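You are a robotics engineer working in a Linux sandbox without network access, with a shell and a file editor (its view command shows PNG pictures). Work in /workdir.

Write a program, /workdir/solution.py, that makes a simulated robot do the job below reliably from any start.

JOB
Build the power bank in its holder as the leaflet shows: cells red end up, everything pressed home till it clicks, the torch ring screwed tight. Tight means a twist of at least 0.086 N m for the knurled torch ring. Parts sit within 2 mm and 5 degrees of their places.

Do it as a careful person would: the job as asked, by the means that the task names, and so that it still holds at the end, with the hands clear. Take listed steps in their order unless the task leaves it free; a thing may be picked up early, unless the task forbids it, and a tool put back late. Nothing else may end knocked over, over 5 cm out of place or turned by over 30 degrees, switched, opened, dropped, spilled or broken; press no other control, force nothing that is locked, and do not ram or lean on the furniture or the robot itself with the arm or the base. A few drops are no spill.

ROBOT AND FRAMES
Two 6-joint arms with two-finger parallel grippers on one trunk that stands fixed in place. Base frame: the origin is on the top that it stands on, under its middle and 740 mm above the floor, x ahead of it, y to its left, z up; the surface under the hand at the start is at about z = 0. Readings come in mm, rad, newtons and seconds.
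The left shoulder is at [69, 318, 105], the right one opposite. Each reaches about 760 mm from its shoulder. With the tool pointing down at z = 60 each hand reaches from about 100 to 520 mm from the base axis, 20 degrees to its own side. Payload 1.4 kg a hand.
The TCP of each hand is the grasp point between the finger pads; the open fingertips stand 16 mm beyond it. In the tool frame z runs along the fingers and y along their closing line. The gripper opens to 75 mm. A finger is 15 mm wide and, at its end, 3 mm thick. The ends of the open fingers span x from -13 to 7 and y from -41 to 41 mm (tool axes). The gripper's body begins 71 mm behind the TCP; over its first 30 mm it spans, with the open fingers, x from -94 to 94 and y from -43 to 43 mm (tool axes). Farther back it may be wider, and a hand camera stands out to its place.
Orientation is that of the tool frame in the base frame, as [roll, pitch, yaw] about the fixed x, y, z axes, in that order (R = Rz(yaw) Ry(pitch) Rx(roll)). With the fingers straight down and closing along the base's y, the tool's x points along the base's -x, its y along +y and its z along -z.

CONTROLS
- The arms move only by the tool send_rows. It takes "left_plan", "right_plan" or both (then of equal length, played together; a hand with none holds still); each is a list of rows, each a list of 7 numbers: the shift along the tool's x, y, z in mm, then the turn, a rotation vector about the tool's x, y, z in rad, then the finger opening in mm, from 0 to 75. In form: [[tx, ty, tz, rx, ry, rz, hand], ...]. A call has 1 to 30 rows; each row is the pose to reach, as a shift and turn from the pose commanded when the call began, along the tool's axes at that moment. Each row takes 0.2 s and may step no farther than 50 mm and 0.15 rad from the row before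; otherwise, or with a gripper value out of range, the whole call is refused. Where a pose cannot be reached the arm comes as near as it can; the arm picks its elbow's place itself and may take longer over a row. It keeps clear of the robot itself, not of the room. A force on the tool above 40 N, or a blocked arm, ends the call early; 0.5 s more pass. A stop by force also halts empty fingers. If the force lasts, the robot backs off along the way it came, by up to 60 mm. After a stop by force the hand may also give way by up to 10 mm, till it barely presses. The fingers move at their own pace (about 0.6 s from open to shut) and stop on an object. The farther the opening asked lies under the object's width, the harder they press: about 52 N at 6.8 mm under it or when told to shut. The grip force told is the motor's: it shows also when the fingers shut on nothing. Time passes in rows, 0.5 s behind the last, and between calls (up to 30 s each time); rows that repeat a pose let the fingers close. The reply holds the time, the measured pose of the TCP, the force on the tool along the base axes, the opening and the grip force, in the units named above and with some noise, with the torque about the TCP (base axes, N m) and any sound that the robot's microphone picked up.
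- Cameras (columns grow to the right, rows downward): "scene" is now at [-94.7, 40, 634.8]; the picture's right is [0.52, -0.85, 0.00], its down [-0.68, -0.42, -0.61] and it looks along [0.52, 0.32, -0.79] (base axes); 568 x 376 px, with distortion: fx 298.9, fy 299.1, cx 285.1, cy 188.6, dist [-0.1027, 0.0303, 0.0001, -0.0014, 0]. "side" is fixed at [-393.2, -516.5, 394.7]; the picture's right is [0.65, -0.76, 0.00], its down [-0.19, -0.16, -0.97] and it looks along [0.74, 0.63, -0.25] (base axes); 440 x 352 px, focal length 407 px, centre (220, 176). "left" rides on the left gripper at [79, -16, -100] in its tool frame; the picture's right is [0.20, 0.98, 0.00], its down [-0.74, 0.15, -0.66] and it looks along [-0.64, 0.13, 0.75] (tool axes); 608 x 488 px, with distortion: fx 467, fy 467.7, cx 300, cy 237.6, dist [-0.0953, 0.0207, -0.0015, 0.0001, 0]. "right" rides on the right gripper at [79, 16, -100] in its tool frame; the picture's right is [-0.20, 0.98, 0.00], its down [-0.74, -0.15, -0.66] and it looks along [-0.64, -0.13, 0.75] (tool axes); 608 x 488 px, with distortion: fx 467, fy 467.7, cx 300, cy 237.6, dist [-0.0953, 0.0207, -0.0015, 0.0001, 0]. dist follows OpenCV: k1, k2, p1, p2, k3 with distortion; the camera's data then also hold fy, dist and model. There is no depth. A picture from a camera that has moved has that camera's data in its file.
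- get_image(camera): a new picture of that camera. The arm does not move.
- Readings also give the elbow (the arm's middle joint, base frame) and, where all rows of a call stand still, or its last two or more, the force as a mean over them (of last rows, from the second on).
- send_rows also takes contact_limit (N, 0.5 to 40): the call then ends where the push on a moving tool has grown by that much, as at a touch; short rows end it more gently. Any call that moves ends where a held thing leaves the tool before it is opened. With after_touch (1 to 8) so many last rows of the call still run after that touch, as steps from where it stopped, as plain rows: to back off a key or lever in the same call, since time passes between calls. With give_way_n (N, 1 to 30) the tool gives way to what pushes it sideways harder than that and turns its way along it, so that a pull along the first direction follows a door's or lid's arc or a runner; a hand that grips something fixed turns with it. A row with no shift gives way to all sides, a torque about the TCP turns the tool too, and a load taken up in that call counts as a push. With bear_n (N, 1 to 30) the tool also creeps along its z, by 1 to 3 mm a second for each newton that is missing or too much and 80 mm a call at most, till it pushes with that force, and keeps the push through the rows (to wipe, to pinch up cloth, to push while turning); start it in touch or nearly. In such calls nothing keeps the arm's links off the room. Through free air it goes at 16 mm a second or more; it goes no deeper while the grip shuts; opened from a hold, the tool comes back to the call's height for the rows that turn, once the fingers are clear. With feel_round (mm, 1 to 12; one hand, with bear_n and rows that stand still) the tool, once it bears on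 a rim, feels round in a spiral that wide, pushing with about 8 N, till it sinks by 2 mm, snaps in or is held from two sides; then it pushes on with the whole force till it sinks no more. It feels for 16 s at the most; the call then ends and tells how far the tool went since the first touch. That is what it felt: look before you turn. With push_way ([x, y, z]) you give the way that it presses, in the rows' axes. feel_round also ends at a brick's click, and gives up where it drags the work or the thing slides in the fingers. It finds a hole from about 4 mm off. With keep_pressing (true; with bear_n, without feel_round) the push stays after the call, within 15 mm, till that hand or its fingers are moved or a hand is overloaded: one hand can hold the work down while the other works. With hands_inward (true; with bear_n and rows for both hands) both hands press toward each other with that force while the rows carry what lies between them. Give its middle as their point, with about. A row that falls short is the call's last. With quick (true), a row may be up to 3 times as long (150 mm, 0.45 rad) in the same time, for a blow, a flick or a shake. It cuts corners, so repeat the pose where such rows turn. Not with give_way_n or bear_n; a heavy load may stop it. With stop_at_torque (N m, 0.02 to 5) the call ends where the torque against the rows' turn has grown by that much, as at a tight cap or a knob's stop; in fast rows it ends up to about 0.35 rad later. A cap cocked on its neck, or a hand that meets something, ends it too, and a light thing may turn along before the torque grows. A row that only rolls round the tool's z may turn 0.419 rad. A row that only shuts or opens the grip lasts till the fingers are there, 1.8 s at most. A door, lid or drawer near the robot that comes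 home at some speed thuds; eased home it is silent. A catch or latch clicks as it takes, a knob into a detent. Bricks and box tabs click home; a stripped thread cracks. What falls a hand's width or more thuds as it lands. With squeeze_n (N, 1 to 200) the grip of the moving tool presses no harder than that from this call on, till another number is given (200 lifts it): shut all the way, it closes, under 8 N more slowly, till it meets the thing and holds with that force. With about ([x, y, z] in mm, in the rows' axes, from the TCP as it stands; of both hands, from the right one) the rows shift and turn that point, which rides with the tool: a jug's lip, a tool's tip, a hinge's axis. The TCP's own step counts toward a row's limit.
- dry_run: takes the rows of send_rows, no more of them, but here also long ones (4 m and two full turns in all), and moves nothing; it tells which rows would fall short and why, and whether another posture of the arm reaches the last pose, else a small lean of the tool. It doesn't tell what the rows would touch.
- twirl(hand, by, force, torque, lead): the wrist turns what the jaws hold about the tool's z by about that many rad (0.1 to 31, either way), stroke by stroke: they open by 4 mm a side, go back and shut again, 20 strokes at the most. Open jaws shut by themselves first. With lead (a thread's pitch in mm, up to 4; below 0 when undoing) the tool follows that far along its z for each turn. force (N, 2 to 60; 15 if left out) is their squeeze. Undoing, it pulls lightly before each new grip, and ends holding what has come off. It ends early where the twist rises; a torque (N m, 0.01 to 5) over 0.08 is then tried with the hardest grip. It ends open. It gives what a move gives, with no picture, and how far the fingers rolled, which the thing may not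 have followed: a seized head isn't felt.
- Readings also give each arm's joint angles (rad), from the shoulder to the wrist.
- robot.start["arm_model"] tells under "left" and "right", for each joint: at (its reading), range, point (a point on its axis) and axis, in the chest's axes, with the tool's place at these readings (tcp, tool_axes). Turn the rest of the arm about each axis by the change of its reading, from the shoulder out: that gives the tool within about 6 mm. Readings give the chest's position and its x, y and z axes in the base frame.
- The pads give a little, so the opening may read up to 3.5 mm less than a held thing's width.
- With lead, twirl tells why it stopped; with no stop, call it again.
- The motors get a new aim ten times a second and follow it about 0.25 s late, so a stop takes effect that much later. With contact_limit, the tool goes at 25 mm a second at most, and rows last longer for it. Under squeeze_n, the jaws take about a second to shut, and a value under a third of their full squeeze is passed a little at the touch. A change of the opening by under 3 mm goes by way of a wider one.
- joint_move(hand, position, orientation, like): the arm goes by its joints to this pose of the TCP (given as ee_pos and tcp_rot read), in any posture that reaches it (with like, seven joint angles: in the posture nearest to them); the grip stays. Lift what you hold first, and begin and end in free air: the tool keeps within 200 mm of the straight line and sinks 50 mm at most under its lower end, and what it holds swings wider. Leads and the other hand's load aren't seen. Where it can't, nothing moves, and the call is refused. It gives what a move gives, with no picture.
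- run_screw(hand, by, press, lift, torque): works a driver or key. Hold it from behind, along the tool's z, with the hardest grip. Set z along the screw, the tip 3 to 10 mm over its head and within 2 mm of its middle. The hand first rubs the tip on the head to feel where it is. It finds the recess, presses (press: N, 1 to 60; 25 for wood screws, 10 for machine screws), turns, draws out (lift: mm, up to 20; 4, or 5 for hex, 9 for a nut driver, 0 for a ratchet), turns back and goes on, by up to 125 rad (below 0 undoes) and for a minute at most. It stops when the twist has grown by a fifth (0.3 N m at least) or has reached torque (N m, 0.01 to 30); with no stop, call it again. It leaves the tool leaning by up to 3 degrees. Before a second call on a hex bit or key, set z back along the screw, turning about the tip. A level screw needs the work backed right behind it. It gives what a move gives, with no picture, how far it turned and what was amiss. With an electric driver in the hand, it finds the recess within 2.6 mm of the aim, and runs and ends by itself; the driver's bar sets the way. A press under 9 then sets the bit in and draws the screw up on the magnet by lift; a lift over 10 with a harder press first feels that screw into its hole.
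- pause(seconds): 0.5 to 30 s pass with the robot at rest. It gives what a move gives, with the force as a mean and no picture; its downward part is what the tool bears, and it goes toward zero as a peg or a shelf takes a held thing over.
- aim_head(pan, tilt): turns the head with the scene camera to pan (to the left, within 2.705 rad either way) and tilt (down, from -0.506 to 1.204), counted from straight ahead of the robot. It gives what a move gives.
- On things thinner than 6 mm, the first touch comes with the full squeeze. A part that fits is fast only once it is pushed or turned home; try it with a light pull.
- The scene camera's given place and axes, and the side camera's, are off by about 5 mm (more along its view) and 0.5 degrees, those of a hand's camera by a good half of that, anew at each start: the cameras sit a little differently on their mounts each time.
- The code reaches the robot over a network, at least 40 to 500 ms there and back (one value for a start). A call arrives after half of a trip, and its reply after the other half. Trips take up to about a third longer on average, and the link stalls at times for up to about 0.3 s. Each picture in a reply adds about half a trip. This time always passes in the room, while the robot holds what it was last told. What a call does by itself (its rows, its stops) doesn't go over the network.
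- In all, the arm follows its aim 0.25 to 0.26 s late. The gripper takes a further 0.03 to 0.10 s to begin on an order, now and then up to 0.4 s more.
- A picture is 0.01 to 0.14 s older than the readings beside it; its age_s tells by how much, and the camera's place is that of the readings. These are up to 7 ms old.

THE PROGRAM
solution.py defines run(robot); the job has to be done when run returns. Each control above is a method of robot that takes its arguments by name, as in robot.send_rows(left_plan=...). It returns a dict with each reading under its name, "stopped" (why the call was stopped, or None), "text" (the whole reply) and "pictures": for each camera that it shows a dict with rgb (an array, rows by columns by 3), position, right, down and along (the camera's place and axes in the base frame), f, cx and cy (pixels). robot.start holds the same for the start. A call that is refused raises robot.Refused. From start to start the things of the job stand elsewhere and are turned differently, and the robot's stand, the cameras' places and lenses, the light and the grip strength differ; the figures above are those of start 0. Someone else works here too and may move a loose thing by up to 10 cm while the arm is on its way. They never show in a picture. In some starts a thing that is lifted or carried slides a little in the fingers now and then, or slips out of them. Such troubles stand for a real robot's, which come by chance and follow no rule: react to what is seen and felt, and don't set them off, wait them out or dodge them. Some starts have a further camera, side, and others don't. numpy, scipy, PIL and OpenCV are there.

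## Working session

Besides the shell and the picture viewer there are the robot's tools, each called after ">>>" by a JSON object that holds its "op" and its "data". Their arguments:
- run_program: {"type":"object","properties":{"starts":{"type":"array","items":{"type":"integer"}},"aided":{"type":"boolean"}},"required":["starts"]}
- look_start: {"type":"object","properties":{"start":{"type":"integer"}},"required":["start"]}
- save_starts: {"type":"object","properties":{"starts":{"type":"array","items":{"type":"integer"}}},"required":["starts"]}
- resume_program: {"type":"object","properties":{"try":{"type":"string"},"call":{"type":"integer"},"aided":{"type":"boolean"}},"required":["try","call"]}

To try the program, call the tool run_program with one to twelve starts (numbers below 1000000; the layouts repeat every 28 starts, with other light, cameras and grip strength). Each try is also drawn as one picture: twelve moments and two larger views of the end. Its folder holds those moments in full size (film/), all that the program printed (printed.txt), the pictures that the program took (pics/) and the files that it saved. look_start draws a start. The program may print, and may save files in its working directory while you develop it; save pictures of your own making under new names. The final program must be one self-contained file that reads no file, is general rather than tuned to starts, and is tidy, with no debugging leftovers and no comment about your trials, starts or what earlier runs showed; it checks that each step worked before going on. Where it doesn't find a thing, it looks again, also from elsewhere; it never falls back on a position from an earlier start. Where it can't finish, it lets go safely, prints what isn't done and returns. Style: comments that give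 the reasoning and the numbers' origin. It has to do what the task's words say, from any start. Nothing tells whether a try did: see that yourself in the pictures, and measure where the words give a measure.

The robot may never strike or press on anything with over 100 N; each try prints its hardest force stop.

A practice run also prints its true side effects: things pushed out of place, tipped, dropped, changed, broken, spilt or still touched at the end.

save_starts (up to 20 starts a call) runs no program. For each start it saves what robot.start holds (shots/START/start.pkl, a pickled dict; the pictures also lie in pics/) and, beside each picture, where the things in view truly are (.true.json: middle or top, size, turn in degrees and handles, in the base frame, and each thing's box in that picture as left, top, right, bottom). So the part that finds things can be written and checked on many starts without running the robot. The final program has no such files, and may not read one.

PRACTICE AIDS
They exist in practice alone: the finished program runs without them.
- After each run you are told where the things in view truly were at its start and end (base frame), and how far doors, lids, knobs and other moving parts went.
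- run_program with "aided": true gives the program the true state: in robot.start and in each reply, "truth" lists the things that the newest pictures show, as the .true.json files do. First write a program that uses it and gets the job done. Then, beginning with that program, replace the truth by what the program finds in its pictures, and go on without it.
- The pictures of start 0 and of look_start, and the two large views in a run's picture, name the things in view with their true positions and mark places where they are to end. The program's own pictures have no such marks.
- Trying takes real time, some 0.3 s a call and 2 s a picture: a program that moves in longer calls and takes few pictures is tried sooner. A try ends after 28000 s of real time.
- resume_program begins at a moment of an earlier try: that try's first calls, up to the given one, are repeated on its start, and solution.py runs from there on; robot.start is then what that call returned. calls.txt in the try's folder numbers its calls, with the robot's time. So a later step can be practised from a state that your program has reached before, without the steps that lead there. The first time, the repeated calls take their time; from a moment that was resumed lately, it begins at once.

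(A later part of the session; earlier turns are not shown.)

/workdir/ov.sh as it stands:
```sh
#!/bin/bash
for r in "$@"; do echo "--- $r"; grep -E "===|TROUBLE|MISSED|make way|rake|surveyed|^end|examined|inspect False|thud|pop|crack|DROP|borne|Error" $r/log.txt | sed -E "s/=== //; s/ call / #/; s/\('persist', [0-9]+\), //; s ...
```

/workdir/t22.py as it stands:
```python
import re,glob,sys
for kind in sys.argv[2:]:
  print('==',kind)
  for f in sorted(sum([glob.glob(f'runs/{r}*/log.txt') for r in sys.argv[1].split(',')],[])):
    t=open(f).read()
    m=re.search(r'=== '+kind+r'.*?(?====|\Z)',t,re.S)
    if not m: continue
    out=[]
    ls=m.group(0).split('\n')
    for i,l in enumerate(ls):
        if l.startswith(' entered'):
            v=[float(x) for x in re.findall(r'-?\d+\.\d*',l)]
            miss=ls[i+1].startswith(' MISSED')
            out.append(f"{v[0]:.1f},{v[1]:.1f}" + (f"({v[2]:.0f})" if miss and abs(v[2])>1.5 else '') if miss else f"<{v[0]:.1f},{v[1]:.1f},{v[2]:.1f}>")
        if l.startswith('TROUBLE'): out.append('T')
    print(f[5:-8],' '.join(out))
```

>>> {"op": "run_program", "data": {"starts": [84,87,88,89,90,91,93,94,96,97,99,100]}}

```text
start 84: the program ran to its end; ended at 1413 s after 774 calls; force stops 0; side effects: none; picture: runs/046_start84/film.png
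truly, at the start (base frame, mm): blue contact plate middle [378.0, 539.0, 13.0], turned -83.0 degrees; red contact plate middle [451.0, 546.0, 13.0], turned -87.0 degrees; torch reflector middle [549.0, 168.0, 5.0], turned 77.0 degrees; grey cell spacer middle [184.0, 348.0, 5.0], turned -113.0 degrees; lithium cell middle [266.0, 230.0, 33.0], turned 7.0 degrees; lithium cell middle [261.0, 136.0, 37.0], turned -43.0 degrees; lithium cell middle [261.0, 96.0, 37.0], turned 4.0 degrees; lithium cell middle [261.0, 56.0, 37.0], turned 51.0 degrees; lithium cell middle [160.0, -40.0, 33.0], turned -10.0 degrees; lithium cell middle [404.0, 355.0, 33.0], turned 62.0 degrees; lithium cell middle [362.0, 174.0, 37.0], turned 68.0 degrees; lithium cell middle [373.0, 136.0, 37.0], turned 115.0 degrees; lithium cell middle [385.0, 97.0, 37.0], turned 162.0 degrees; lithium cell middle [396.0, 59.0, 37.0], turned -151.0 degrees; orange cell spacer middle [156.0, 134.0, 8.0], turned 58.0 degrees; power bank board middle [198.0, 473.0, 7.0], turned 143.0 degrees
truly, at the end (base frame, mm): blue contact plate middle [315.0, 330.0, 12.0], turned -90.0 degrees; red contact plate middle [315.0, 330.0, 81.0], turned -90.0 degrees; torch reflector middle [315.0, 330.0, 103.0], turned 107.0 degrees; grey cell spacer middle [315.0, 330.0, 18.0], turned -90.0 degrees; lithium cell middle [326.0, 372.0, 45.0], turned 116.0 degrees; lithium cell middle [326.0, 309.0, 45.0], turned 117.0 degrees; lithium cell middle [325.0, 288.0, 45.0], turned 154.0 degrees; lithium cell middle [304.0, 351.0, 45.0], turned -168.0 degrees; lithium cell middle [304.0, 309.0, 45.0], turned -147.0 degrees; lithium cell middle [326.0, 351.0, 45.0], turned -157.0 degrees; lithium cell middle [326.0, 330.0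, 45.0], turned -148.0 degrees; lithium cell middle [305.0, 372.0, 45.0], turned 157.0 degrees; lithium cell middle [305.0, 330.0, 45.0], turned 178.0 degrees; lithium cell middle [304.0, 288.0, 45.0], turned 79.0 degrees; orange cell spacer middle [315.0, 330.0, 78.0], turned -90.0 degrees; power bank board middle [315.0, 330.0, 90.0], turned -90.0 degrees
The power bank is built and the torch ring is tight.

start 87: the program ran to its end; ended at 1503 s after 854 calls; force stops 0; side effects: none; picture: runs/046_start87/film.png
truly, at the start (base frame, mm): blue contact plate middle [361.0, 530.0, 13.0], turned -88.0 degrees; red contact plate middle [435.0, 530.0, 13.0], turned -92.0 degrees; torch reflector middle [509.0, 237.0, 5.0], turned -67.0 degrees; grey cell spacer middle [201.0, 658.0, 5.0], turned 93.0 degrees; lithium cell middle [245.0, 256.0, 37.0], turned -106.0 degrees; lithium cell middle [234.0, 217.0, 37.0], turned -59.0 degrees; lithium cell middle [223.0, 179.0, 37.0], turned -12.0 degrees; lithium cell middle [212.0, 141.0, 37.0], turned 35.0 degrees; lithium cell middle [189.0, 0.0, 33.0], turned -125.0 degrees; lithium cell middle [227.0, 347.0, 33.0], turned 68.0 degrees; lithium cell middle [367.0, 142.0, 33.0], turned 90.0 degrees; lithium cell middle [314.0, 92.0, 37.0], turned 94.0 degrees; lithium cell middle [311.0, 52.0, 37.0], turned 141.0 degrees; lithium cell middle [308.0, 12.0, 37.0], turned -172.0 degrees; orange cell spacer middle [430.0, 196.0, 8.0], turned -75.0 degrees; power bank board middle [169.0, 434.0, 7.0], turned -98.0 degrees
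truly, at the end (base frame, mm): blue contact plate middle [315.0, 330.0, 12.0], turned -90.0 degrees; red contact plate middle [315.0, 330.0, 81.0], turned -90.0 degrees; torch reflector middle [315.0, 330.0, 103.0], turned -89.0 degrees; grey cell spacer middle [315.0, 330.0, 18.0], turned 90.0 degrees; lithium cell middle [326.0, 351.0, 45.0], turned -30.0 degrees; lithium cell middle [325.0, 330.0, 45.0], turned 43.0 degrees; lithium cell middle [325.0, 309.0, 45.0], turned 101.0 degrees; lithium cell middle [325.0, 288.0, 45.0], turned 158.0 degrees; lithium cell middle [304.0, 309.0, 45.0], turned -58.0 degrees; lithium cell middle [326.0, 372.0, 45.0], turned 144.0 degrees; lithium cell middle [305.0, 372.0, 45.0], turned 103.0 degrees; lithium cell middle [305.0, 351.0, 45.0], turned 119.0 degrees; lithium cell middle [304.0, 330.0, 45.0], turned 171.0 degrees; lithium cell middle [304.0, 288.0, 45.0], turned -138.0 degrees; orange cell spacer middle [315.0, 330.0, 78.0], turned 90.0 degrees; power bank board middle [315.0, 330.0, 90.0], turned -91.0 degrees
The power bank is built and the torch ring is tight.

start 88: the program ran to its end; ended at 1274 s after 742 calls; force stops 0; side effects: none; picture: runs/046_start88/film.png
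truly, at the start (base frame, mm): blue contact plate middle [374.0, 534.0, 13.0], turned -87.0 degrees; red contact plate middle [448.0, 535.0, 13.0], turned -91.0 degrees; torch reflector middle [193.0, 231.0, 5.0], turned 72.0 degrees; grey cell spacer middle [211.0, 442.0, 5.0], turned -180.0 degrees; lithium cell middle [271.0, 221.0, 37.0], turned -90.0 degrees; lithium cell middle [271.0, 181.0, 37.0], turned -43.0 degrees; lithium cell middle [271.0, 141.0, 37.0], turned 4.0 degrees; lithium cell middle [210.0, 102.0, 33.0], turned -76.0 degrees; lithium cell middle [160.0, -7.0, 33.0], turned -154.0 degrees; lithium cell middle [443.0, 230.0, 33.0], turned 151.0 degrees; lithium cell middle [380.0, 195.0, 33.0], turned 151.0 degrees; lithium cell middle [330.0, 115.0, 37.0], turned 98.0 degrees; lithium cell middle [330.0, 75.0, 37.0], turned 145.0 degrees; lithium cell middle [393.0, 49.0, 33.0], turned -32.0 degrees; orange cell spacer middle [436.0, 359.0, 8.0], turned -108.0 degrees; power bank board middle [250.0, 533.0, 7.0], turned 137.0 degrees
truly, at the end (base frame, mm): blue contact plate middle [315.0, 330.0, 12.0], turned -90.0 degrees; red contact plate middle [315.0, 330.0, 81.0], turned -91.0 degrees; torch reflector middle [315.0, 330.0, 103.0], turned 53.0 degrees; grey cell spacer middle [315.0, 330.0, 18.0], turned -90.0 degrees; lithium cell middle [326.0, 372.0, 45.0], turned 6.0 degrees; lithium cell middle [326.0, 351.0, 45.0], turned 46.0 degrees; lithium cell middle [325.0, 309.0, 45.0], turned 131.0 degrees; lithium cell middle [325.0, 288.0, 45.0], turned 66.0 degrees; lithium cell middle [304.0, 309.0, 45.0], turned 53.0 degrees; lithium cell middle [305.0, 351.0, 45.0], turned 145.0 degrees; lithium cell middle [325.0, 330.0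, 45.0], turned -176.0 degrees; lithium cell middle [305.0, 372.0, 45.0], turned 147.0 degrees; lithium cell middle [304.0, 330.0, 45.0], turned -175.0 degrees; lithium cell middle [304.0, 288.0, 45.0], turned -10.0 degrees; orange cell spacer middle [315.0, 330.0, 78.0], turned -90.0 degrees; power bank board middle [315.0, 330.0, 90.0], turned 89.0 degrees
Trying again, as the grey cell spacer is not where it was.
The power bank is built and the torch ring is tight.

start 89: the program ran to its end; ended at 1299 s after 749 calls; force stops 0; side effects: none; picture: runs/046_start89/film.png
truly, at the start (base frame, mm): blue contact plate middle [362.0, 656.0, 13.0], turned -90.0 degrees; red contact plate middle [436.0, 653.0, 13.0], turned -94.0 degrees; torch reflector middle [406.0, 141.0, 5.0], turned 126.0 degrees; grey cell spacer middle [154.0, 707.0, 5.0], turned -63.0 degrees; lithium cell middle [265.0, 255.0, 37.0], turned -91.0 degrees; lithium cell middle [264.0, 215.0, 37.0], turned -44.0 degrees; lithium cell middle [146.0, 291.0, 33.0], turned -4.0 degrees; lithium cell middle [213.0, 233.0, 33.0], turned 70.0 degrees; lithium cell middle [123.0, 126.0, 33.0], turned 127.0 degrees; lithium cell middle [424.0, 356.0, 33.0], turned -99.0 degrees; lithium cell middle [329.0, 226.0, 37.0], turned 57.0 degrees; lithium cell middle [333.0, 186.0, 37.0], turned 104.0 degrees; lithium cell middle [337.0, 146.0, 37.0], turned 151.0 degrees; lithium cell middle [411.0, 84.0, 33.0], turned -161.0 degrees; orange cell spacer middle [413.0, 245.0, 8.0], turned -86.0 degrees; power bank board middle [519.0, 718.0, 11.0], turned 111.0 degrees
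truly, at the end (base frame, mm): blue contact plate middle [315.0, 429.0, 12.0], turned -91.0 degrees; red contact plate middle [315.0, 430.0, 81.0], turned -91.0 degrees; torch reflector middle [315.0, 430.0, 103.0], turned -90.0 degrees; grey cell spacer middle [315.0, 430.0, 18.0], turned -90.0 degrees; lithium cell middle [326.0, 451.0, 45.0], turned -2.0 degrees; lithium cell middle [325.0, 409.0, 45.0], turned 70.0 degrees; lithium cell middle [304.0, 388.0, 45.0], turned 68.0 degrees; lithium cell middle [325.0, 388.0, 45.0], turned -174.0 degrees; lithium cell middle [304.0, 430.0, 45.0], turned -72.0 degrees; lithium cell middle [326.0, 472.0, 45.0], turned -92.0 degrees; lithium cell middle [325.0, 430.0, 45.0], turned 149.0 degrees; lithium cell middle [305.0, 472.0, 45.0], turned -172.0 degrees; lithium cell middle [305.0, 451.0, 45.0], turned -89.0 degrees; lithium cell middle [304.0, 409.0, 45.0], turned 66.0 degrees; orange cell spacer middle [315.0, 430.0, 78.0], turned 90.0 degrees; power bank board middle [315.0, 430.0, 90.0], turned 89.0 degrees
The power bank is built and the torch ring is tight.

start 90: the program ran to its end; ended at 1518 s after 833 calls; force stops 0; side effects: none; picture: runs/046_start90/film.png
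truly, at the start (base frame, mm): blue contact plate middle [348.0, 161.0, 13.0], turned -106.0 degrees; red contact plate middle [418.0, 139.0, 13.0], turned -110.0 degrees; torch reflector middle [461.0, -176.0, 5.0], turned -55.0 degrees; grey cell spacer middle [228.0, -20.0, 5.0], turned -115.0 degrees; lithium cell middle [241.0, -140.0, 33.0], turned -141.0 degrees; lithium cell middle [266.0, -265.0, 37.0], turned -39.0 degrees; lithium cell middle [269.0, -305.0, 37.0], turned 8.0 degrees; lithium cell middle [272.0, -345.0, 37.0], turned 55.0 degrees; lithium cell middle [167.0, -254.0, 33.0], turned 59.0 degrees; lithium cell middle [504.0, -161.0, 33.0], turned 11.0 degrees; lithium cell middle [330.0, -245.0, 37.0], turned 51.0 degrees; lithium cell middle [330.0, -285.0, 37.0], turned 98.0 degrees; lithium cell middle [330.0, -325.0, 37.0], turned 145.0 degrees; lithium cell middle [374.0, -408.0, 33.0], turned 23.0 degrees; orange cell spacer middle [403.0, -184.0, 8.0], turned -92.0 degrees; power bank board middle [113.0, -13.0, 7.0], turned -77.0 degrees
truly, at the end (base frame, mm): blue contact plate middle [315.0, -70.0, 12.0], turned -90.0 degrees; red contact plate middle [315.0, -70.0, 81.0], turned -90.0 degrees; torch reflector middle [315.0, -70.0, 103.0], turned -44.0 degrees; grey cell spacer middle [315.0, -70.0, 18.0], turned -90.0 degrees; lithium cell middle [326.0, -28.0, 45.0], turned -93.0 degrees; lithium cell middle [325.0, -70.0, 45.0], turned 57.0 degrees; lithium cell middle [325.0, -112.0, 45.0], turned 100.0 degrees; lithium cell middle [304.0, -49.0, 45.0], turned 157.0 degrees; lithium cell middle [304.0, -91.0, 45.0], turned 156.0 degrees; lithium cell middle [304.0, -112.0, 45.0], turned 83.0 degrees; lithium cell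 middle [325.0, -49.0, 45.0], turned 144.0 degrees; lithium cell middle [325.0, -91.0, 45.0], turned -175.0 degrees; lithium cell middle [305.0, -28.0, 45.0], turned -120.0 degrees; lithium cell middle [304.0, -70.0, 45.0], turned -168.0 degrees; orange cell spacer middle [315.0, -70.0, 78.0], turned -90.0 degrees; power bank board middle [315.0, -70.0, 90.0], turned -90.0 degrees
The power bank is built and the torch ring is tight. But a catch was not heard to take.

start 91: the program ran to its end; ended at 1496 s after 762 calls; force stops 0; side effects: none; picture: runs/046_start91/film.png
truly, at the start (base frame, mm): blue contact plate middle [353.0, 572.0, 13.0], turned -83.0 degrees; red contact plate middle [426.0, 579.0, 13.0], turned -87.0 degrees; torch reflector middle [376.0, -37.0, 5.0], turned 169.0 degrees; grey cell spacer middle [145.0, 509.0, 5.0], turned 16.0 degrees; lithium cell middle [162.0, 218.0, 37.0], turned -65.0 degrees; lithium cell middle [179.0, 182.0, 37.0], turned -18.0 degrees; lithium cell middle [196.0, 146.0, 37.0], turned 29.0 degrees; lithium cell middle [212.0, 109.0, 37.0], turned 76.0 degrees; lithium cell middle [227.0, 12.0, 33.0], turned 163.0 degrees; lithium cell middle [330.0, 195.0, 37.0], turned 4.0 degrees; lithium cell middle [400.0, 257.0, 33.0], turned 110.0 degrees; lithium cell middle [330.0, 115.0, 37.0], turned 98.0 degrees; lithium cell middle [330.0, 75.0, 37.0], turned 145.0 degrees; lithium cell middle [330.0, 35.0, 37.0], turned -168.0 degrees; orange cell spacer middle [407.0, 149.0, 8.0], turned -90.0 degrees; power bank board middle [384.0, 377.0, 7.0], turned -90.0 degrees
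truly, at the end (base frame, mm): blue contact plate middle [315.0, 331.0, 12.0], turned -90.0 degrees; red contact plate middle [315.0, 330.0, 81.0], turned -91.0 degrees; torch reflector middle [315.0, 330.0, 103.0], turned -176.0 degrees; grey cell spacer middle [315.0, 330.0, 18.0], turned 90.0 degrees; lithium cell middle [305.0, 372.0, 45.0], turned 32.0 degrees; lithium cell middle [325.0, 330.0, 45.0], turned 129.0 degrees; lithium cell middle [325.0, 309.0, 45.0], turned 166.0 degrees; lithium cell middle [305.0, 351.0, 45.0], turned -143.0 degrees; lithium cell middle [304.0, 309.0, 45.0], turned -47.0 degrees; lithium cell middle [326.0, 372.0, 45.0], turned 114.0 degrees; lithium cell middle [326.0, 351.0, 45.0], turned -124.0 degrees; lithium cell middle [325.0, 288.0, 45.0], turned -108.0 degrees; lithium cell middle [304.0, 330.0, 45.0], turned -11.0 degrees; lithium cell middle [304.0, 288.0, 45.0], turned 71.0 degrees; orange cell spacer middle [315.0, 330.0, 78.0], turned 89.0 degrees; power bank board middle [315.0, 330.0, 90.0], turned 90.0 degrees
Trying again, as the fingers missed the cover.
The power bank is built and the torch ring is tight.

start 93: the program ran to its end; ended at 1442 s after 806 calls; force stops 0; side effects: none; picture: runs/046_start93/film.png
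truly, at the start (base frame, mm): blue contact plate middle [325.0, 554.0, 13.0], turned -88.0 degrees; red contact plate middle [399.0, 553.0, 13.0], turned -92.0 degrees; torch reflector middle [399.0, 10.0, 5.0], turned -39.0 degrees; grey cell spacer middle [191.0, 391.0, 5.0], turned -27.0 degrees; lithium cell middle [226.0, 300.0, 33.0], turned 151.0 degrees; lithium cell middle [175.0, 197.0, 37.0], turned -50.0 degrees; lithium cell middle [170.0, 158.0, 37.0], turned -3.0 degrees; lithium cell middle [165.0, 118.0, 37.0], turned 44.0 degrees; lithium cell middle [262.0, 14.0, 33.0], turned -16.0 degrees; lithium cell middle [322.0, 197.0, 37.0], turned 5.0 degrees; lithium cell middle [456.0, 167.0, 33.0], turned -4.0 degrees; lithium cell middle [324.0, 117.0, 37.0], turned 99.0 degrees; lithium cell middle [325.0, 77.0, 37.0], turned 146.0 degrees; lithium cell middle [326.0, 37.0, 37.0], turned -167.0 degrees; orange cell spacer middle [405.0, 120.0, 8.0], turned 90.0 degrees; power bank board middle [506.0, 405.0, 7.0], turned -108.0 degrees
truly, at the end (base frame, mm): blue contact plate middle [315.0, 329.0, 12.0], turned -90.0 degrees; red contact plate middle [316.0, 330.0, 81.0], turned -91.0 degrees; torch reflector middle [315.0, 330.0, 103.0], turned 15.0 degrees; grey cell spacer middle [315.0, 330.0, 18.0], turned 90.0 degrees; lithium cell middle [326.0, 372.0, 45.0], turned -119.0 degrees; lithium cell middle [326.0, 330.0, 45.0], turned 113.0 degrees; lithium cell middle [325.0, 288.0, 45.0], turned 155.0 degrees; lithium cell middle [305.0, 372.0, 45.0], turned -165.0 degrees; lithium cell middle [305.0, 330.0, 45.0], turned -170.0 degrees; lithium cell middle [326.0, 351.0, 45.0], turned 118.0 degrees; lithium cell middle [304.0, 288.0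, 45.0], turned -151.0 degrees; lithium cell middle [326.0, 309.0, 45.0], turned -106.0 degrees; lithium cell middle [305.0, 351.0, 45.0], turned -23.0 degrees; lithium cell middle [305.0, 309.0, 45.0], turned 58.0 degrees; orange cell spacer middle [315.0, 330.0, 78.0], turned -91.0 degrees; power bank board middle [315.0, 330.0, 90.0], turned -91.0 degrees
The power bank is built and the torch ring is tight. But a catch was not heard to take.

start 94: the program ran to its end; ended at 935 s after 589 calls; force stops 0; side effects: none; picture: runs/046_start94/film.png
truly, at the start (base frame, mm): blue contact plate middle [329.0, 591.0, 13.0], turned -91.0 degrees; red contact plate middle [403.0, 587.0, 13.0], turned -95.0 degrees; torch reflector middle [110.0, 202.0, 5.0], turned -51.0 degrees; grey cell spacer middle [210.0, 280.0, 5.0], turned 105.0 degrees; lithium cell middle [255.0, 146.0, 37.0], turned -88.0 degrees; lithium cell middle [256.0, 106.0, 37.0], turned -41.0 degrees; lithium cell middle [257.0, 66.0, 37.0], turned 6.0 degrees; lithium cell middle [162.0, 58.0, 33.0], turned -177.0 degrees; lithium cell middle [177.0, 99.0, 33.0], turned 98.0 degrees; lithium cell middle [307.0, 217.0, 33.0], turned -58.0 degrees; lithium cell middle [414.0, 106.0, 33.0], turned -98.0 degrees; lithium cell middle [319.0, 84.0, 37.0], turned 101.0 degrees; lithium cell middle [321.0, 44.0, 37.0], turned 148.0 degrees; lithium cell middle [323.0, 4.0, 37.0], turned -165.0 degrees; orange cell spacer middle [431.0, 10.0, 8.0], turned 41.0 degrees; power bank board middle [188.0, 563.0, 7.0], turned -101.0 degrees
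truly, at the end (base frame, mm): red contact plate middle [415.0, 590.0, 12.0], turned -96.0 degrees; torch reflector middle [110.0, 202.0, 5.0], turned -51.0 degrees; grey cell spacer middle [315.0, 330.0, 18.0], turned -90.0 degrees; lithium cell middle [325.0, 351.0, 45.0], turned 70.0 degrees; lithium cell middle [325.0, 330.0, 45.0], turned 109.0 degrees; lithium cell middle [325.0, 309.0, 45.0], turned 147.0 degrees; lithium cell middle [304.0, 351.0, 45.0], turned -20.0 degrees; lithium cell middle [325.0, 288.0, 45.0], turned -97.0 degrees; lithium cell middle [325.0, 372.0, 45.0], turned 51.0 degrees; lithium cell middle [304.0, 309.0, 45.0], turned -84.0 degrees; lithium cell middle [304.0, 372.0, 45.0], turned -69.0 degrees; lithium cell middle [304.0, 330.0, 45.0], turned -151.0 degrees; lithium cell middle [304.0, 288.0, 45.0], turned -131.0 degrees; orange cell spacer middle [315.0, 330.0, 78.0], turned -90.0 degrees; power bank board middle [188.0, 563.0, 7.0], turned -101.0 degrees; blue metal sleeve middle [585.0, 24.0, 40.0], turned 122.0 degrees
Trying again, as the fingers missed the red contact plate.
Trying again, as a pose is out of reach.
Trying again, as the fingers missed the red contact plate.
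Trying again, as the fingers missed the red contact plate.
Trying again, as the fingers missed the red contact plate.
Stopped, as the fingers missed the red contact plate. Not done: red contact plate, board, sleeve, cover, reflector, torch ring

start 96: the program ran to its end; ended at 1975 s after 1095 calls; force stops 0; side effects: none; picture: runs/046_start96/film.png
truly, at the start (base frame, mm): blue contact plate middle [359.0, 596.0, 13.0], turned -110.0 degrees; red contact plate middle [428.0, 568.0, 13.0], turned -114.0 degrees; torch reflector middle [201.0, 263.0, 5.0], turned -50.0 degrees; grey cell spacer middle [181.0, 390.0, 5.0], turned -95.0 degrees; lithium cell middle [253.0, 208.0, 37.0], turned -107.0 degrees; lithium cell middle [241.0, 170.0, 37.0], turned -60.0 degrees; lithium cell middle [230.0, 131.0, 37.0], turned -13.0 degrees; lithium cell middle [218.0, 93.0, 37.0], turned 34.0 degrees; lithium cell middle [130.0, 96.0, 33.0], turned -177.0 degrees; lithium cell middle [406.0, 296.0, 33.0], turned -79.0 degrees; lithium cell middle [498.0, 128.0, 33.0], turned 60.0 degrees; lithium cell middle [389.0, 107.0, 37.0], turned 97.0 degrees; lithium cell middle [388.0, 67.0, 37.0], turned 144.0 degrees; lithium cell middle [388.0, 27.0, 37.0], turned -169.0 degrees; orange cell spacer middle [275.0, -16.0, 8.0], turned -178.0 degrees; power bank board middle [540.0, 464.0, 7.0], turned 89.0 degrees
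truly, at the end (base frame, mm): blue contact plate middle [315.0, 330.0, 12.0], turned -90.0 degrees; red contact plate middle [315.0, 330.0, 81.0], turned -90.0 degrees; torch reflector middle [315.0, 330.0, 103.0], turned -142.0 degrees; grey cell spacer middle [315.0, 330.0, 18.0], turned -90.0 degrees; lithium cell middle [326.0, 351.0, 45.0], turned 9.0 degrees; lithium cell middle [325.0, 330.0, 45.0], turned 51.0 degrees; lithium cell middle [325.0, 309.0, 45.0], turned 92.0 degrees; lithium cell middle [325.0, 288.0, 45.0], turned 176.0 degrees; lithium cell middle [305.0, 351.0, 45.0], turned -16.0 degrees; lithium cell middle [326.0, 372.0, 45.0], turned -34.0 degrees; lithium cell middle [304.0, 288.0, 45.0], turned 51.0 degrees; lithium cell middle [305.0, 372.0, 45.0], turned 112.0 degrees; lithium cell middle [304.0, 330.0, 45.0], turned 164.0 degrees; lithium cell middle [304.0, 309.0, 45.0], turned 65.0 degrees; orange cell spacer middle [315.0, 330.0, 78.0], turned -90.0 degrees; power bank board middle [315.0, 330.0, 90.0], turned -90.0 degrees
Trying again, as the torch ring does not go in.
Trying again, as the torch ring does not go in.
Trying again, as the torch ring does not go in.
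The power bank is built and the torch ring is tight.

start 97: the program ran to its end; ended at 1481 s after 2252 calls; force stops 0; side effects: none; picture: runs/046_start97/film.png
truly, at the start (base frame, mm): blue contact plate middle [317.0, 662.0, 13.0], turned -98.0 degrees; red contact plate middle [390.0, 649.0, 13.0], turned -102.0 degrees; torch reflector middle [139.0, 318.0, 5.0], turned -35.0 degrees; grey cell spacer middle [171.0, 622.0, 5.0], turned -135.0 degrees; lithium cell middle [278.0, 345.0, 33.0], turned -162.0 degrees; lithium cell middle [232.0, 225.0, 37.0], turned -48.0 degrees; lithium cell middle [228.0, 185.0, 37.0], turned -1.0 degrees; lithium cell middle [224.0, 145.0, 37.0], turned 46.0 degrees; lithium cell middle [421.0, 82.0, 33.0], turned 54.0 degrees; lithium cell middle [395.0, 490.0, 33.0], turned 36.0 degrees; lithium cell middle [412.0, 338.0, 33.0], turned 97.0 degrees; lithium cell middle [315.0, 213.0, 37.0], turned 107.0 degrees; lithium cell middle [321.0, 173.0, 37.0], turned 154.0 degrees; lithium cell middle [327.0, 133.0, 37.0], turned -159.0 degrees; orange cell spacer middle [416.0, 185.0, 8.0], turned 124.0 degrees; power bank board middle [166.0, 401.0, 7.0], turned -33.0 degrees
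truly, at the end (base frame, mm): red contact plate middle [316.0, 431.0, 81.0], turned -90.0 degrees; torch reflector middle [139.0, 318.0, 5.0], turned -35.0 degrees; grey cell spacer middle [315.0, 430.0, 18.0], turned -90.0 degrees; lithium cell middle [326.0, 472.0, 45.0], turned -84.0 degrees; lithium cell middle [326.0, 388.0, 45.0], turned 50.0 degrees; lithium cell middle [305.0, 451.0, 45.0], turned 93.0 degrees; lithium cell middle [305.0, 409.0, 45.0], turned 179.0 degrees; lithium cell middle [305.0, 388.0, 45.0], turned -81.0 degrees; lithium cell middle [326.0, 430.0, 45.0], turned -174.0 degrees; lithium cell middle [326.0, 451.0, 45.0], turned -120.0 degrees; lithium cell middle [326.0, 409.0, 45.0], turned -174.0 degrees; lithium cell middle [305.0, 472.0, 45.0], turned -61.0 degrees; lithium cell middle [305.0, 430.0, 45.0], turned -37.0 degrees; orange cell spacer middle [315.0, 430.0, 78.0], turned -90.0 degrees; power bank board middle [315.0, 430.0, 90.0], turned 90.0 degrees; blue metal sleeve middle [315.0, 430.0, 53.0], turned 90.0 degrees
Trying again, as something is in the hand's way.
Trying again, as something is in the hand's way.
Trying again, as the arm was stopped: left hand out of reach, approached as far as the arm can.
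Trying again, as the arm was stopped: left hand out of reach, approached as far as the arm can.
Trying again, as the arm was stopped: left hand out of reach, approached as far as the arm can.
Trying again, as the reflector cannot be gripped where it lies.
Trying again, as the reflector cannot be gripped where it lies.
Trying again, as the reflector cannot be gripped where it lies.
Trying again, as the reflector cannot be gripped where it lies.
Stopped, as the reflector cannot be gripped where it lies. Not done: reflector, torch ring

start 99: the program ran to its end; ended at 1327 s after 892 calls; force stops 0; side effects: none; picture: runs/046_start99/film.png
truly, at the start (base frame, mm): blue contact plate middle [374.0, 591.0, 13.0], turned -80.0 degrees; red contact plate middle [447.0, 601.0, 13.0], turned -84.0 degrees; torch reflector middle [145.0, 340.0, 5.0], turned 33.0 degrees; grey cell spacer middle [182.0, 700.0, 5.0], turned -47.0 degrees; lithium cell middle [283.0, 299.0, 37.0], turned -93.0 degrees; lithium cell middle [281.0, 259.0, 37.0], turned -46.0 degrees; lithium cell middle [278.0, 219.0, 37.0], turned 1.0 degrees; lithium cell middle [276.0, 179.0, 37.0], turned 48.0 degrees; lithium cell middle [147.0, 92.0, 33.0], turned 1.0 degrees; lithium cell middle [448.0, 317.0, 33.0], turned -138.0 degrees; lithium cell middle [406.0, 293.0, 33.0], turned -106.0 degrees; lithium cell middle [353.0, 180.0, 37.0], turned 96.0 degrees; lithium cell middle [352.0, 140.0, 37.0], turned 143.0 degrees; lithium cell middle [350.0, 100.0, 37.0], turned -170.0 degrees; orange cell spacer middle [189.0, 457.0, 8.0], turned -168.0 degrees; power bank board middle [521.0, 612.0, 16.0], turned -80.0 degrees
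truly, at the end (base frame, mm): blue contact plate middle [315.0, 430.0, 12.0], turned -91.0 degrees; torch reflector middle [315.0, 430.0, 103.0], turned 13.0 degrees; grey cell spacer middle [315.0, 430.0, 18.0], turned -90.0 degrees; lithium cell middle [326.0, 472.0, 45.0], turned -2.0 degrees; lithium cell middle [325.0, 451.0, 45.0], turned 55.0 degrees; lithium cell middle [326.0, 430.0, 45.0], turned 97.0 degrees; lithium cell middle [325.0, 388.0, 45.0], turned 168.0 degrees; lithium cell middle [304.0, 409.0, 45.0], turned 159.0 degrees; lithium cell middle [305.0, 472.0, 45.0], turned -51.0 degrees; lithium cell middle [325.0, 409.0, 45.0], turned -120.0 degrees; lithium cell middle [305.0, 451.0, 45.0], turned 133.0 degrees; lithium cell middle [304.0, 430.0, 45.0], turned 157.0 degrees; lithium cell middle [304.0, 388.0, 45.0], turned -150.0 degrees; orange cell spacer middle [315.0, 430.0, 78.0], turned -91.0 degrees; power bank board middle [315.0, 430.0, 90.0], turned -91.0 degrees; blue metal sleeve middle [315.0, 430.0, 53.0], turned -91.0 degrees
Trying again, as the board is not where it was.
The power bank is built and the torch ring is tight.

start 100: the program ran to its end; ended at 1426 s after 795 calls; force stops 0; side effects: none; picture: runs/046_start100/film.png
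truly, at the start (base frame, mm): blue contact plate middle [270.0, 548.0, 13.0], turned -73.0 degrees; red contact plate middle [341.0, 567.0, 13.0], turned -77.0 degrees; torch reflector middle [171.0, -20.0, 5.0], turned -139.0 degrees; grey cell spacer middle [112.0, 477.0, 5.0], turned 76.0 degrees; lithium cell middle [171.0, 207.0, 37.0], turned -89.0 degrees; lithium cell middle [172.0, 167.0, 37.0], turned -42.0 degrees; lithium cell middle [-12.0, 219.0, 33.0], turned 110.0 degrees; lithium cell middle [28.0, 120.0, 33.0], turned -179.0 degrees; lithium cell middle [73.0, 81.0, 33.0], turned -113.0 degrees; lithium cell middle [434.0, 346.0, 33.0], turned 32.0 degrees; lithium cell middle [255.0, 107.0, 37.0], turned 44.0 degrees; lithium cell middle [250.0, 67.0, 37.0], turned 91.0 degrees; lithium cell middle [246.0, 27.0, 37.0], turned 138.0 degrees; lithium cell middle [471.0, 78.0, 33.0], turned 37.0 degrees; orange cell spacer middle [337.0, 195.0, 8.0], turned -97.0 degrees; power bank board middle [451.0, 661.0, 8.0], turned -43.0 degrees
truly, at the end (base frame, mm): blue contact plate middle [215.0, 330.0, 12.0], turned -90.0 degrees; torch reflector middle [215.0, 330.0, 103.0], turned -72.0 degrees; grey cell spacer middle [215.0, 330.0, 18.0], turned 90.0 degrees; lithium cell middle [226.0, 372.0, 45.0], turned 8.0 degrees; lithium cell middle [226.0, 351.0, 45.0], turned 97.0 degrees; lithium cell middle [204.0, 288.0, 45.0], turned -57.0 degrees; lithium cell middle [205.0, 351.0, 45.0], turned -64.0 degrees; lithium cell middle [225.0, 288.0, 45.0], turned -142.0 degrees; lithium cell middle [225.0, 330.0, 45.0], turned -152.0 degrees; lithium cell middle [226.0, 309.0, 45.0], turned -99.0 degrees; lithium cell middle [205.0, 372.0, 45.0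], turned -17.0 degrees; lithium cell middle [204.0, 309.0, 45.0], turned 153.0 degrees; orange cell spacer middle [215.0, 330.0, 78.0], turned 90.0 degrees; power bank board middle [215.0, 330.0, 90.0], turned -90.0 degrees; blue metal sleeve middle [215.0, 330.0, 53.0], turned 90.0 degrees; power bank top middle [215.0, 330.0, 98.0], turned -90.0 degrees
Trying again, as the orange cell spacer is not where it was.
The power bank is built and the torch ring is tight.
```

```bash
cd /workdir; cp -r src src_046; ./ov.sh runs/046* | sed 's/\[[^]]*\]//g; s/ t [0-9]* #[0-9]*//g' | cut -c1-600; python t22.py 046 torch | cut -c1-500; for s in 90 93; do echo; echo $s; grep -n "heard\|^===" runs/046_start$s/log.txt | cut -c1-110 | sed 's/send_rows//' | tr -s ' ' | tr '\n' '|'; done
```

```text
--- runs/046_start100
 surveyed |blue|grey|cell|cell|cell|cell|cell|cell|cell|cell|cell|cell|orange|TROUBLE the orange is not where it was | inspect False  moved  things 9|red|board| make way board|sleeve| make way sleeve|cover|reflector|torch ring| borne   30.9|end 795 calls 2198 s, cpu 116|
--- runs/046_start84
 surveyed | surveyed |blue|grey|cell|cell|cell|cell|cell|cell|cell|cell|cell|cell|orange|red|board|sleeve| make way sleeve|cover|reflector|torch ring| borne   30.8|end 774 calls 2132 s, cpu 129|
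--- runs/046_start87
 surveyed |blue|grey|cell|cell|cell|cell|cell|cell|cell|cell|cell|cell|orange|red|board|sleeve| make way sleeve| # 579 send_rows {heard: snap, pop}|cover| MISSED|reflector|8x MISSED|torch ring| borne   31.4|end 854 calls 2383 s, cpu 107|
--- runs/046_start88
 surveyed |blue|grey|TROUBLE the grey is not where it was | inspect False  moved  things 20|cell|cell|cell|cell|cell|cell|cell|cell|cell|cell|orange|red|board|sleeve| make way sleeve|cover|reflector|torch ring| borne   31.4|end 742 calls 2010 s, cpu 100|
--- runs/046_start89
 surveyed |blue|grey|cell|cell|cell|cell|cell|cell|cell|cell|cell|cell|orange|red|board| make way board|sleeve|cover|reflector|torch ring| borne   30.7|end 749 calls 2042 s, cpu 100|
--- runs/046_start90
 surveyed |blue|grey| MISSED|cell|cell|cell|cell|cell|cell|cell|cell|cell|cell|orange|red|board|sleeve| # 576 send_rows {heard: snap, pop}|cover| make way cover| MISSED|reflector| MISSED|torch ring| borne   31.2|end 833 calls 2359 s, cpu 111|
--- runs/046_start91
 surveyed |blue|grey|cell|cell|cell|cell|cell|cell|cell|cell|cell|cell|orange|red|board| make way board|sleeve|cover|TROUBLE the fingers missed the cover |reflector|torch ring| borne   31.0| borne   30.8|end 762 calls 2150 s, cpu 107|
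--- runs/046_start93
 surveyed | surveyed |blue|grey|cell|cell|cell|cell|cell|cell|cell|cell|cell|cell|orange|red|board|sleeve| make way sleeve| # 600 send_rows {heard: snap, pop}|cover|reflector|torch ring| borne   31.5|end 806 calls 2263 s, cpu 129|
--- runs/046_start94
 surveyed |blue|grey|cell|cell|cell|cell|cell|cell|cell|cell|cell|cell|orange|red|TROUBLE the fingers missed the red |TROUBLE a pose is out of reach |4xTROUBLE the fingers missed the red |end 589 calls 1391 s, cpu 82|
--- runs/046_start96
 surveyed | surveyed |blue|grey|cell|cell|cell|cell|cell|cell|cell|cell|cell|cell|orange| MISSED|red|board|sleeve|cover|reflector|torch ring|12x MISSED|TROUBLE the torch ring does not go in |12x MISSED|TROUBLE the torch ring does not go in |12x MISSED|TROUBLE the torch ring does not go in |3x MISSED| borne   31.4|end 1095 calls 3669 s, cpu 128|
--- runs/046_start97
 surveyed | surveyed |blue|grey|cell|cell|cell|cell|cell|cell|cell|cell|cell|cell|orange|red|board|sleeve| make way sleeve|cover|reflector| make way reflector|TROUBLE something is in the hands way | make way reflector|TROUBLE something is in the hands way |3xTROUBLE the arm was stopped: left hand out of reach, approached as far as the arm can | make way reflector|TROUBLE the reflector cannot be gripped where it lies | make way reflector|TROUBLE the reflector cannot be gripped where it lies | make way reflector|TROUBLE the reflector cannot be gripped where it lies | make way reflector|TROUBLE t
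--- runs/046_start99
 surveyed |blue|grey|cell|cell|cell|cell|cell|cell|cell|cell|cell|cell|orange| MISSED|red|board| make way board|TROUBLE the board is not where it was | inspect False  moved  things 7| make way board|sleeve| make way sleeve|cover|reflector| make way reflector|torch ring| borne   30.6|end 892 calls 2163 s, cpu 137|
== torch
046_start100 <-0.3,-0.2,-3.0>
046_start84 <-0.2,-1.1,-3.1>
046_start87 <-0.6,-0.9,-1.7>
046_start88 <0.5,-0.3,-3.3>
046_start89 <-0.6,2.1,-3.3>
046_start90 <0.1,0.3,-2.4>
046_start91 <-0.2,-0.9,-3.0>
046_start93 <-0.9,0.5,-2.8>
046_start96 -0.4,-0.3 0.1,-0.0 -0.9,-0.2 -0.1,0.0 0.2,-0.5 -0.0,-0.4 0.0,-0.7 -0.1,-0.2 0.3,-0.6 -0.9,0.2 0.6,0.2 -1.5,0.3 T -0.7,-0.4 -0.8,-0.3 -0.0,-0.8 -0.8,-0.8 -0.4,-0.4 0.3,-0.3 -0.3,-0.8 0.0,0.3 0.9,0.2 -1.3,0.1 -0.2,-0.4 0.0,-0.2 T -0.2,-0.3 0.1,-0.3 -0.7,-0.5 -0.1,-0.8(2) -0.1,-0.2 -0.2,-0.7 -0.6,-0.4 0.2,-0.0 -0.0,0.1 0.2,-0.2 -1.9,0.2 0.7,0.1 T 0.1,-0.6 -0.6,-1.0 -0.5,-1.1 <-0.5,-0.9,-2.0>
046_start99 <-0.3,-0.1,-2.7>

90
22:=== blue contact plate t 208.2 call 116|38:=== grey cell spacer t 256.5 call 145|54: # 170 {'heard': 'snap'}|58:=== cell t 302.6 call 174|69: # 195 {'heard': 'snap'}|71:=== cell t 338.6 call 196|84: # 220 {'heard': 'snap'}|86:=== cell t 381.2 call 221|99: # 244 {'heard': 'snap'}|101:=== cell t 422.3 call 245|114: # 269 {'heard': 'snap'}|116:=== cell t 464.9 call 270|129: # 296 {'heard': 'snap'}|131:=== cell t 510.4 call 297|145: # 324 {'heard': 'snap'}|147:=== cell t 557.4 call 324|164: # 352 {'heard': 'snap'}|166:=== cell t 604.0 call 352|180: # 384 {'heard': 'snap'}|182:=== cell t 660.6 call 384|199: # 417 {'heard': 'snap'}|201:=== cell t 716.5 call 417|215: # 447 {'heard': 'snap'}|217:=== orange cell spacer t 769.5 call 447|241: # 473 {'heard': 'snap'}|246:=== red contact plate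 t 822.1 call 477|261:=== board t 874.2 call 508|274: # 537 {'heard': 'snap'}|279:=== sleeve t 928.4 call 541|297: # 576 {'heard': 'snap, pop'}|307:=== cover t 1023.7 call 592|346: # 664 {'heard': 'snap'}|355:=== reflector t 1185.0 call 679|378:=== torch ring t 1246.6 call 716|
93
17:=== blue contact plate t 229.1 call 129|30:=== grey cell spacer t 264.4 call 152|41: # 175 {'heard': 'snap'}|45:=== cell t 308.9 call 179|56: # 203 {'heard': 'snap'}|58:=== cell t 349.5 call 204|71: # 226 {'heard': 'snap'}|73:=== cell t 387.9 call 227|89: # 252 {'heard': 'snap'}|91:=== cell t 431.6 call 253|104: # 279 {'heard': 'snap'}|106:=== cell t 477.4 call 280|122: # 308 {'heard': 'snap'}|124:=== cell t 526.3 call 309|138: # 336 {'heard': 'snap'}|140:=== cell t 570.3 call 336|154: # 365 {'heard': 'snap'}|156:=== cell t 620.4 call 365|170: # 394 {'heard': 'snap'}|172:=== cell t 672.8 call 394|186: # 421 {'heard': 'snap'}|188:=== cell t 721.6 call 421|202: # 451 {'heard': 'snap'}|204:=== orange cell spacer t 776.5 call 451|228: # 475 {'heard': 'snap'}|233:=== red contact plate t 824.2 call 479|249:=== board t 861.1 call 506|268: # 537 {'heard': 'snap'}|273:=== sleeve t 909.9 call 541|305: # 600 {'heard': 'snap, pop'}|314:=== cover t 1052.8 call 615|332: # 647 {'heard': 'snap'}|341:=== reflector t 1129.5 call 662|360:=== torch ring t 1184.0 call 694|
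```

```bash
cd /workdir && for s in 87 90 93; do echo "-- $s"; grep -n "snap, pop" -B5 -A19 runs/046_start$s/log.txt | cut -c1-170; done; grep -l "snap, pop" runs/*/log.txt; grep -h -o "'heard': '[^']*'" runs/04*/log.txt runs/03*/log.txt | sort | uniq -c
```

```text
-- 87
311- entered [-0.7   1.42 -3.38  1.19  0.23 -0.08] False
312- held 1.0 27 [ 0.08  0.24 -0.02  0.18 -0.06 -0.02] 52.5
313- fix 0.72 79 [-0.58 -0.84 -0.03 -0.16  0.02 -0.13] sd [0.21 0.21 0.09]
314- lined 1 [ 0.17 -0.15  0.25]
315- entered [-0.15  0.63 -3.42  0.88  0.32 -0.26] False
316:   # 579 send_rows {'heard': 'snap, pop'}
317- pushed 14 [-0.3   0.65  0.29  0.75  0.31 -0.24] False
318- pushed 21.0 [-0.22  0.55  0.58  0.65  0.32 -0.33] False
319- lined 0 [-0.57  0.51 -0.22]
320- pressed [-0.6  -0.45 94.22] to [ 0.09  0.1  93.36] False
321- lined 0 [-0.39 -0.15 -0.13]
322- pressed [-0.44 -0.31 93.69] to [-0.18 -0.15 93.66] False
323- fix 1.0 49 [ 0.19 -0.35 -0.23 -0.02  0.09  0.23] sd [0.13 0.07 0.38]
324- measure sleeve 0.81 [-1.09 -2.07  0.02 -1.17  1.06 -0.17] []
325- lined 0 [-0.98 -0.45 -0.31]
326- pressed [-0.04 -0.7  93.06] to [ 0.21 -1.15 92.88] False
327- lined 0 [-0.24 -0.26  0.2 ]
328- pressed [ 0.   -0.75 93.64] to [ 0.99 -0.84 92.84] False
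329- fix 1.0 49 [ 0.41  0.1  -0.09  0.02  0.07  0.22] sd [0.13 0.07 0.38]
330- measure sleeve 0.82 [-1.22 -2.06  0.19 -1.13  1.18 -0.1 ] []
331-=== cover t 1005.0 call 605
332- fix 0.89 83 [ 0.28 -0.05 -0.68  0.29  0.24 -0.06] sd [0.21 0.07 0.14]
333- lined 0 [-0.5   0.58 -0.13]
334- pressed [ 9.53 -0.82 89.25] to [11.22  0.57 87.66] False
335- lined 0 [ 0.81 -0.41  0.16]
-- 90
292- lined 4 [-0.42 -0.06 -0.06]
293- entered [-0.6   0.33 -3.84  0.35  0.6   0.07] False
294- held 0.98 42 [-0.18  0.08 -0.04  0.06  0.09  0.01] 52.5
295- fix 0.64 62 [ 0.4  -0.38 -0.07 -0.04 -0.    0.22] sd [0.22 0.24 0.1 ]
296- lined 2 [0.17 0.09 0.1 ]
297:   # 576 send_rows {'heard': 'snap, pop'}
298- entered [ 1.03 -0.79 -4.29  0.05 -0.08 -0.1 ] False
299- pushed 14 [ 0.54 -0.43  0.35  0.04 -0.06 -0.13] False
300- pushed 21.0 [ 0.49 -0.3   0.13  0.08 -0.05 -0.13] False
301- lined 0 [-0.27  0.12 -0.05]
302- pressed [-0.46 -0.72 93.81] to [-1.09  0.45 93.58] False
303- lined 0 [1.22 0.78 0.02]
304- pressed [-1.26  1.6  95.07] to [-0.83  1.35 93.47] False
305- fix 1.0 36 [ 0.5   0.92 -0.14  0.05  0.03  0.21] sd [0.14 0.07 0.47]
306- measure sleeve 0.9 [-0.03 -0.02 -0.48 -0.02  1.34  0.05] []
307-=== cover t 1023.7 call 592
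308- fix 0.92 78 [-0.9  -0.37  0.    0.12  0.07  0.06] sd [0.22 0.08 0.16]
309- lined 0 [-0.53  0.5  -0.28]
310- pressed [ 9.74 -1.25 89.32] to [10.05 -0.87 87.17] False
311- lined 0 [0.63 1.07 0.09]
312- pressed [-11.94   0.34  91.01] to [-10.03  -0.03  87.24] False
313- inspect True [437.77 -34.84  -6.23  -1.21  -0.37 176.89] moved [ 6.14  1.12 -3.06] things 5
314- make way cover
315- inspect True [434.43 -32.78  -2.03   0.46  -0.51 176.85] moved [-3.34  2.06  4.2 ] things 5
316- grip 5.4 right [-15.   0.   6.   0.   0.   0.] 69.0 q [ 32.64  54.06 -40.68 -12.13   1.8  -34.9 ]
-- 93
300- entered [-0.22  0.71 -3.56  1.01  0.1   0.14] False
301- held 0.97 31 [-0.08 -0.01 -0.02 -0.03  0.07  0.01] 52.4
302- fix 0.73 80 [ 0.55  0.12 -0.13 -0.02 -0.03 -0.03] sd [0.21 0.21 0.09]
303- lined 2 [-0.33 -0.16 -0.05]
304- entered [-0.05  0.06 -3.53  0.71  0.16  0.07] False
305:   # 600 send_rows {'heard': 'snap, pop'}
306- pushed 14 [-0.23 -0.72 -0.17  0.48  0.19 -0.02] False
307- pushed 21.0 [-0.6  -0.72  0.02  0.43  0.28 -0.03] False
308- lined 0 [-0.54 -0.09 -0.05]
309- pressed [ 0.94 -0.97 93.18] to [ 0.73 -0.65 93.19] False
310- lined 0 [ 0.35 -0.57 -0.04]
311- pressed [ 0.61  0.43 93.01] to [ 0.21  0.58 93.03] False
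312- fix 0.95 52 [ 0.26 -0.45  0.09 -0.05 -0.01  0.07] sd [0.13 0.06 0.32]
313- measure sleeve 0.81 [ 0.14 -1.01 -0.46 -0.22  1.05  0.11] []
314-=== cover t 1052.8 call 615
315- fix 0.76 118 [-0.07  0.17 -0.46  0.48  0.1   0.03] sd [0.1  0.06 0.11]
316- lined 0 [ 0.83 -0.77 -0.14]
317- pressed [11.26 -0.46 88.96] to [12.47  0.65 87.67] False
318- lined 0 [ 0.62 -0.3  -0.05]
319- pressed [-10.02  -0.42  89.25] to [-9.27  1.29 87.56] False
320- inspect True [436.45 285.94  -1.03  -0.5    0.78  13.83] moved [ 0.46 -2.04 -1.07] things 5
321- grip 1.5 left [0. 0. 6. 0. 0. 0.] 69.0 q [  0.82  36.33  -9.73 -26.13  -2.87  14.68]
322- close 0.92 109 [-0.22  0.14 -1.06  0.31 -0.07 -0.33]
323- lined 0 [-0.05 -0.22  0.2 ]
324- at [ 0.02  0.16  0.2  -0.16 -0.25  0.2 ]
runs/044_start73/log.txt
runs/044_start74/log.txt
runs/046_start87/log.txt
runs/046_start90/log.txt
runs/046_start93/log.txt
      7 'heard': 'pop'
    553 'heard': 'snap'
      5 'heard': 'snap, pop'
      1 'heard': 'snap, snap'
      3 'heard': 'thud'
```

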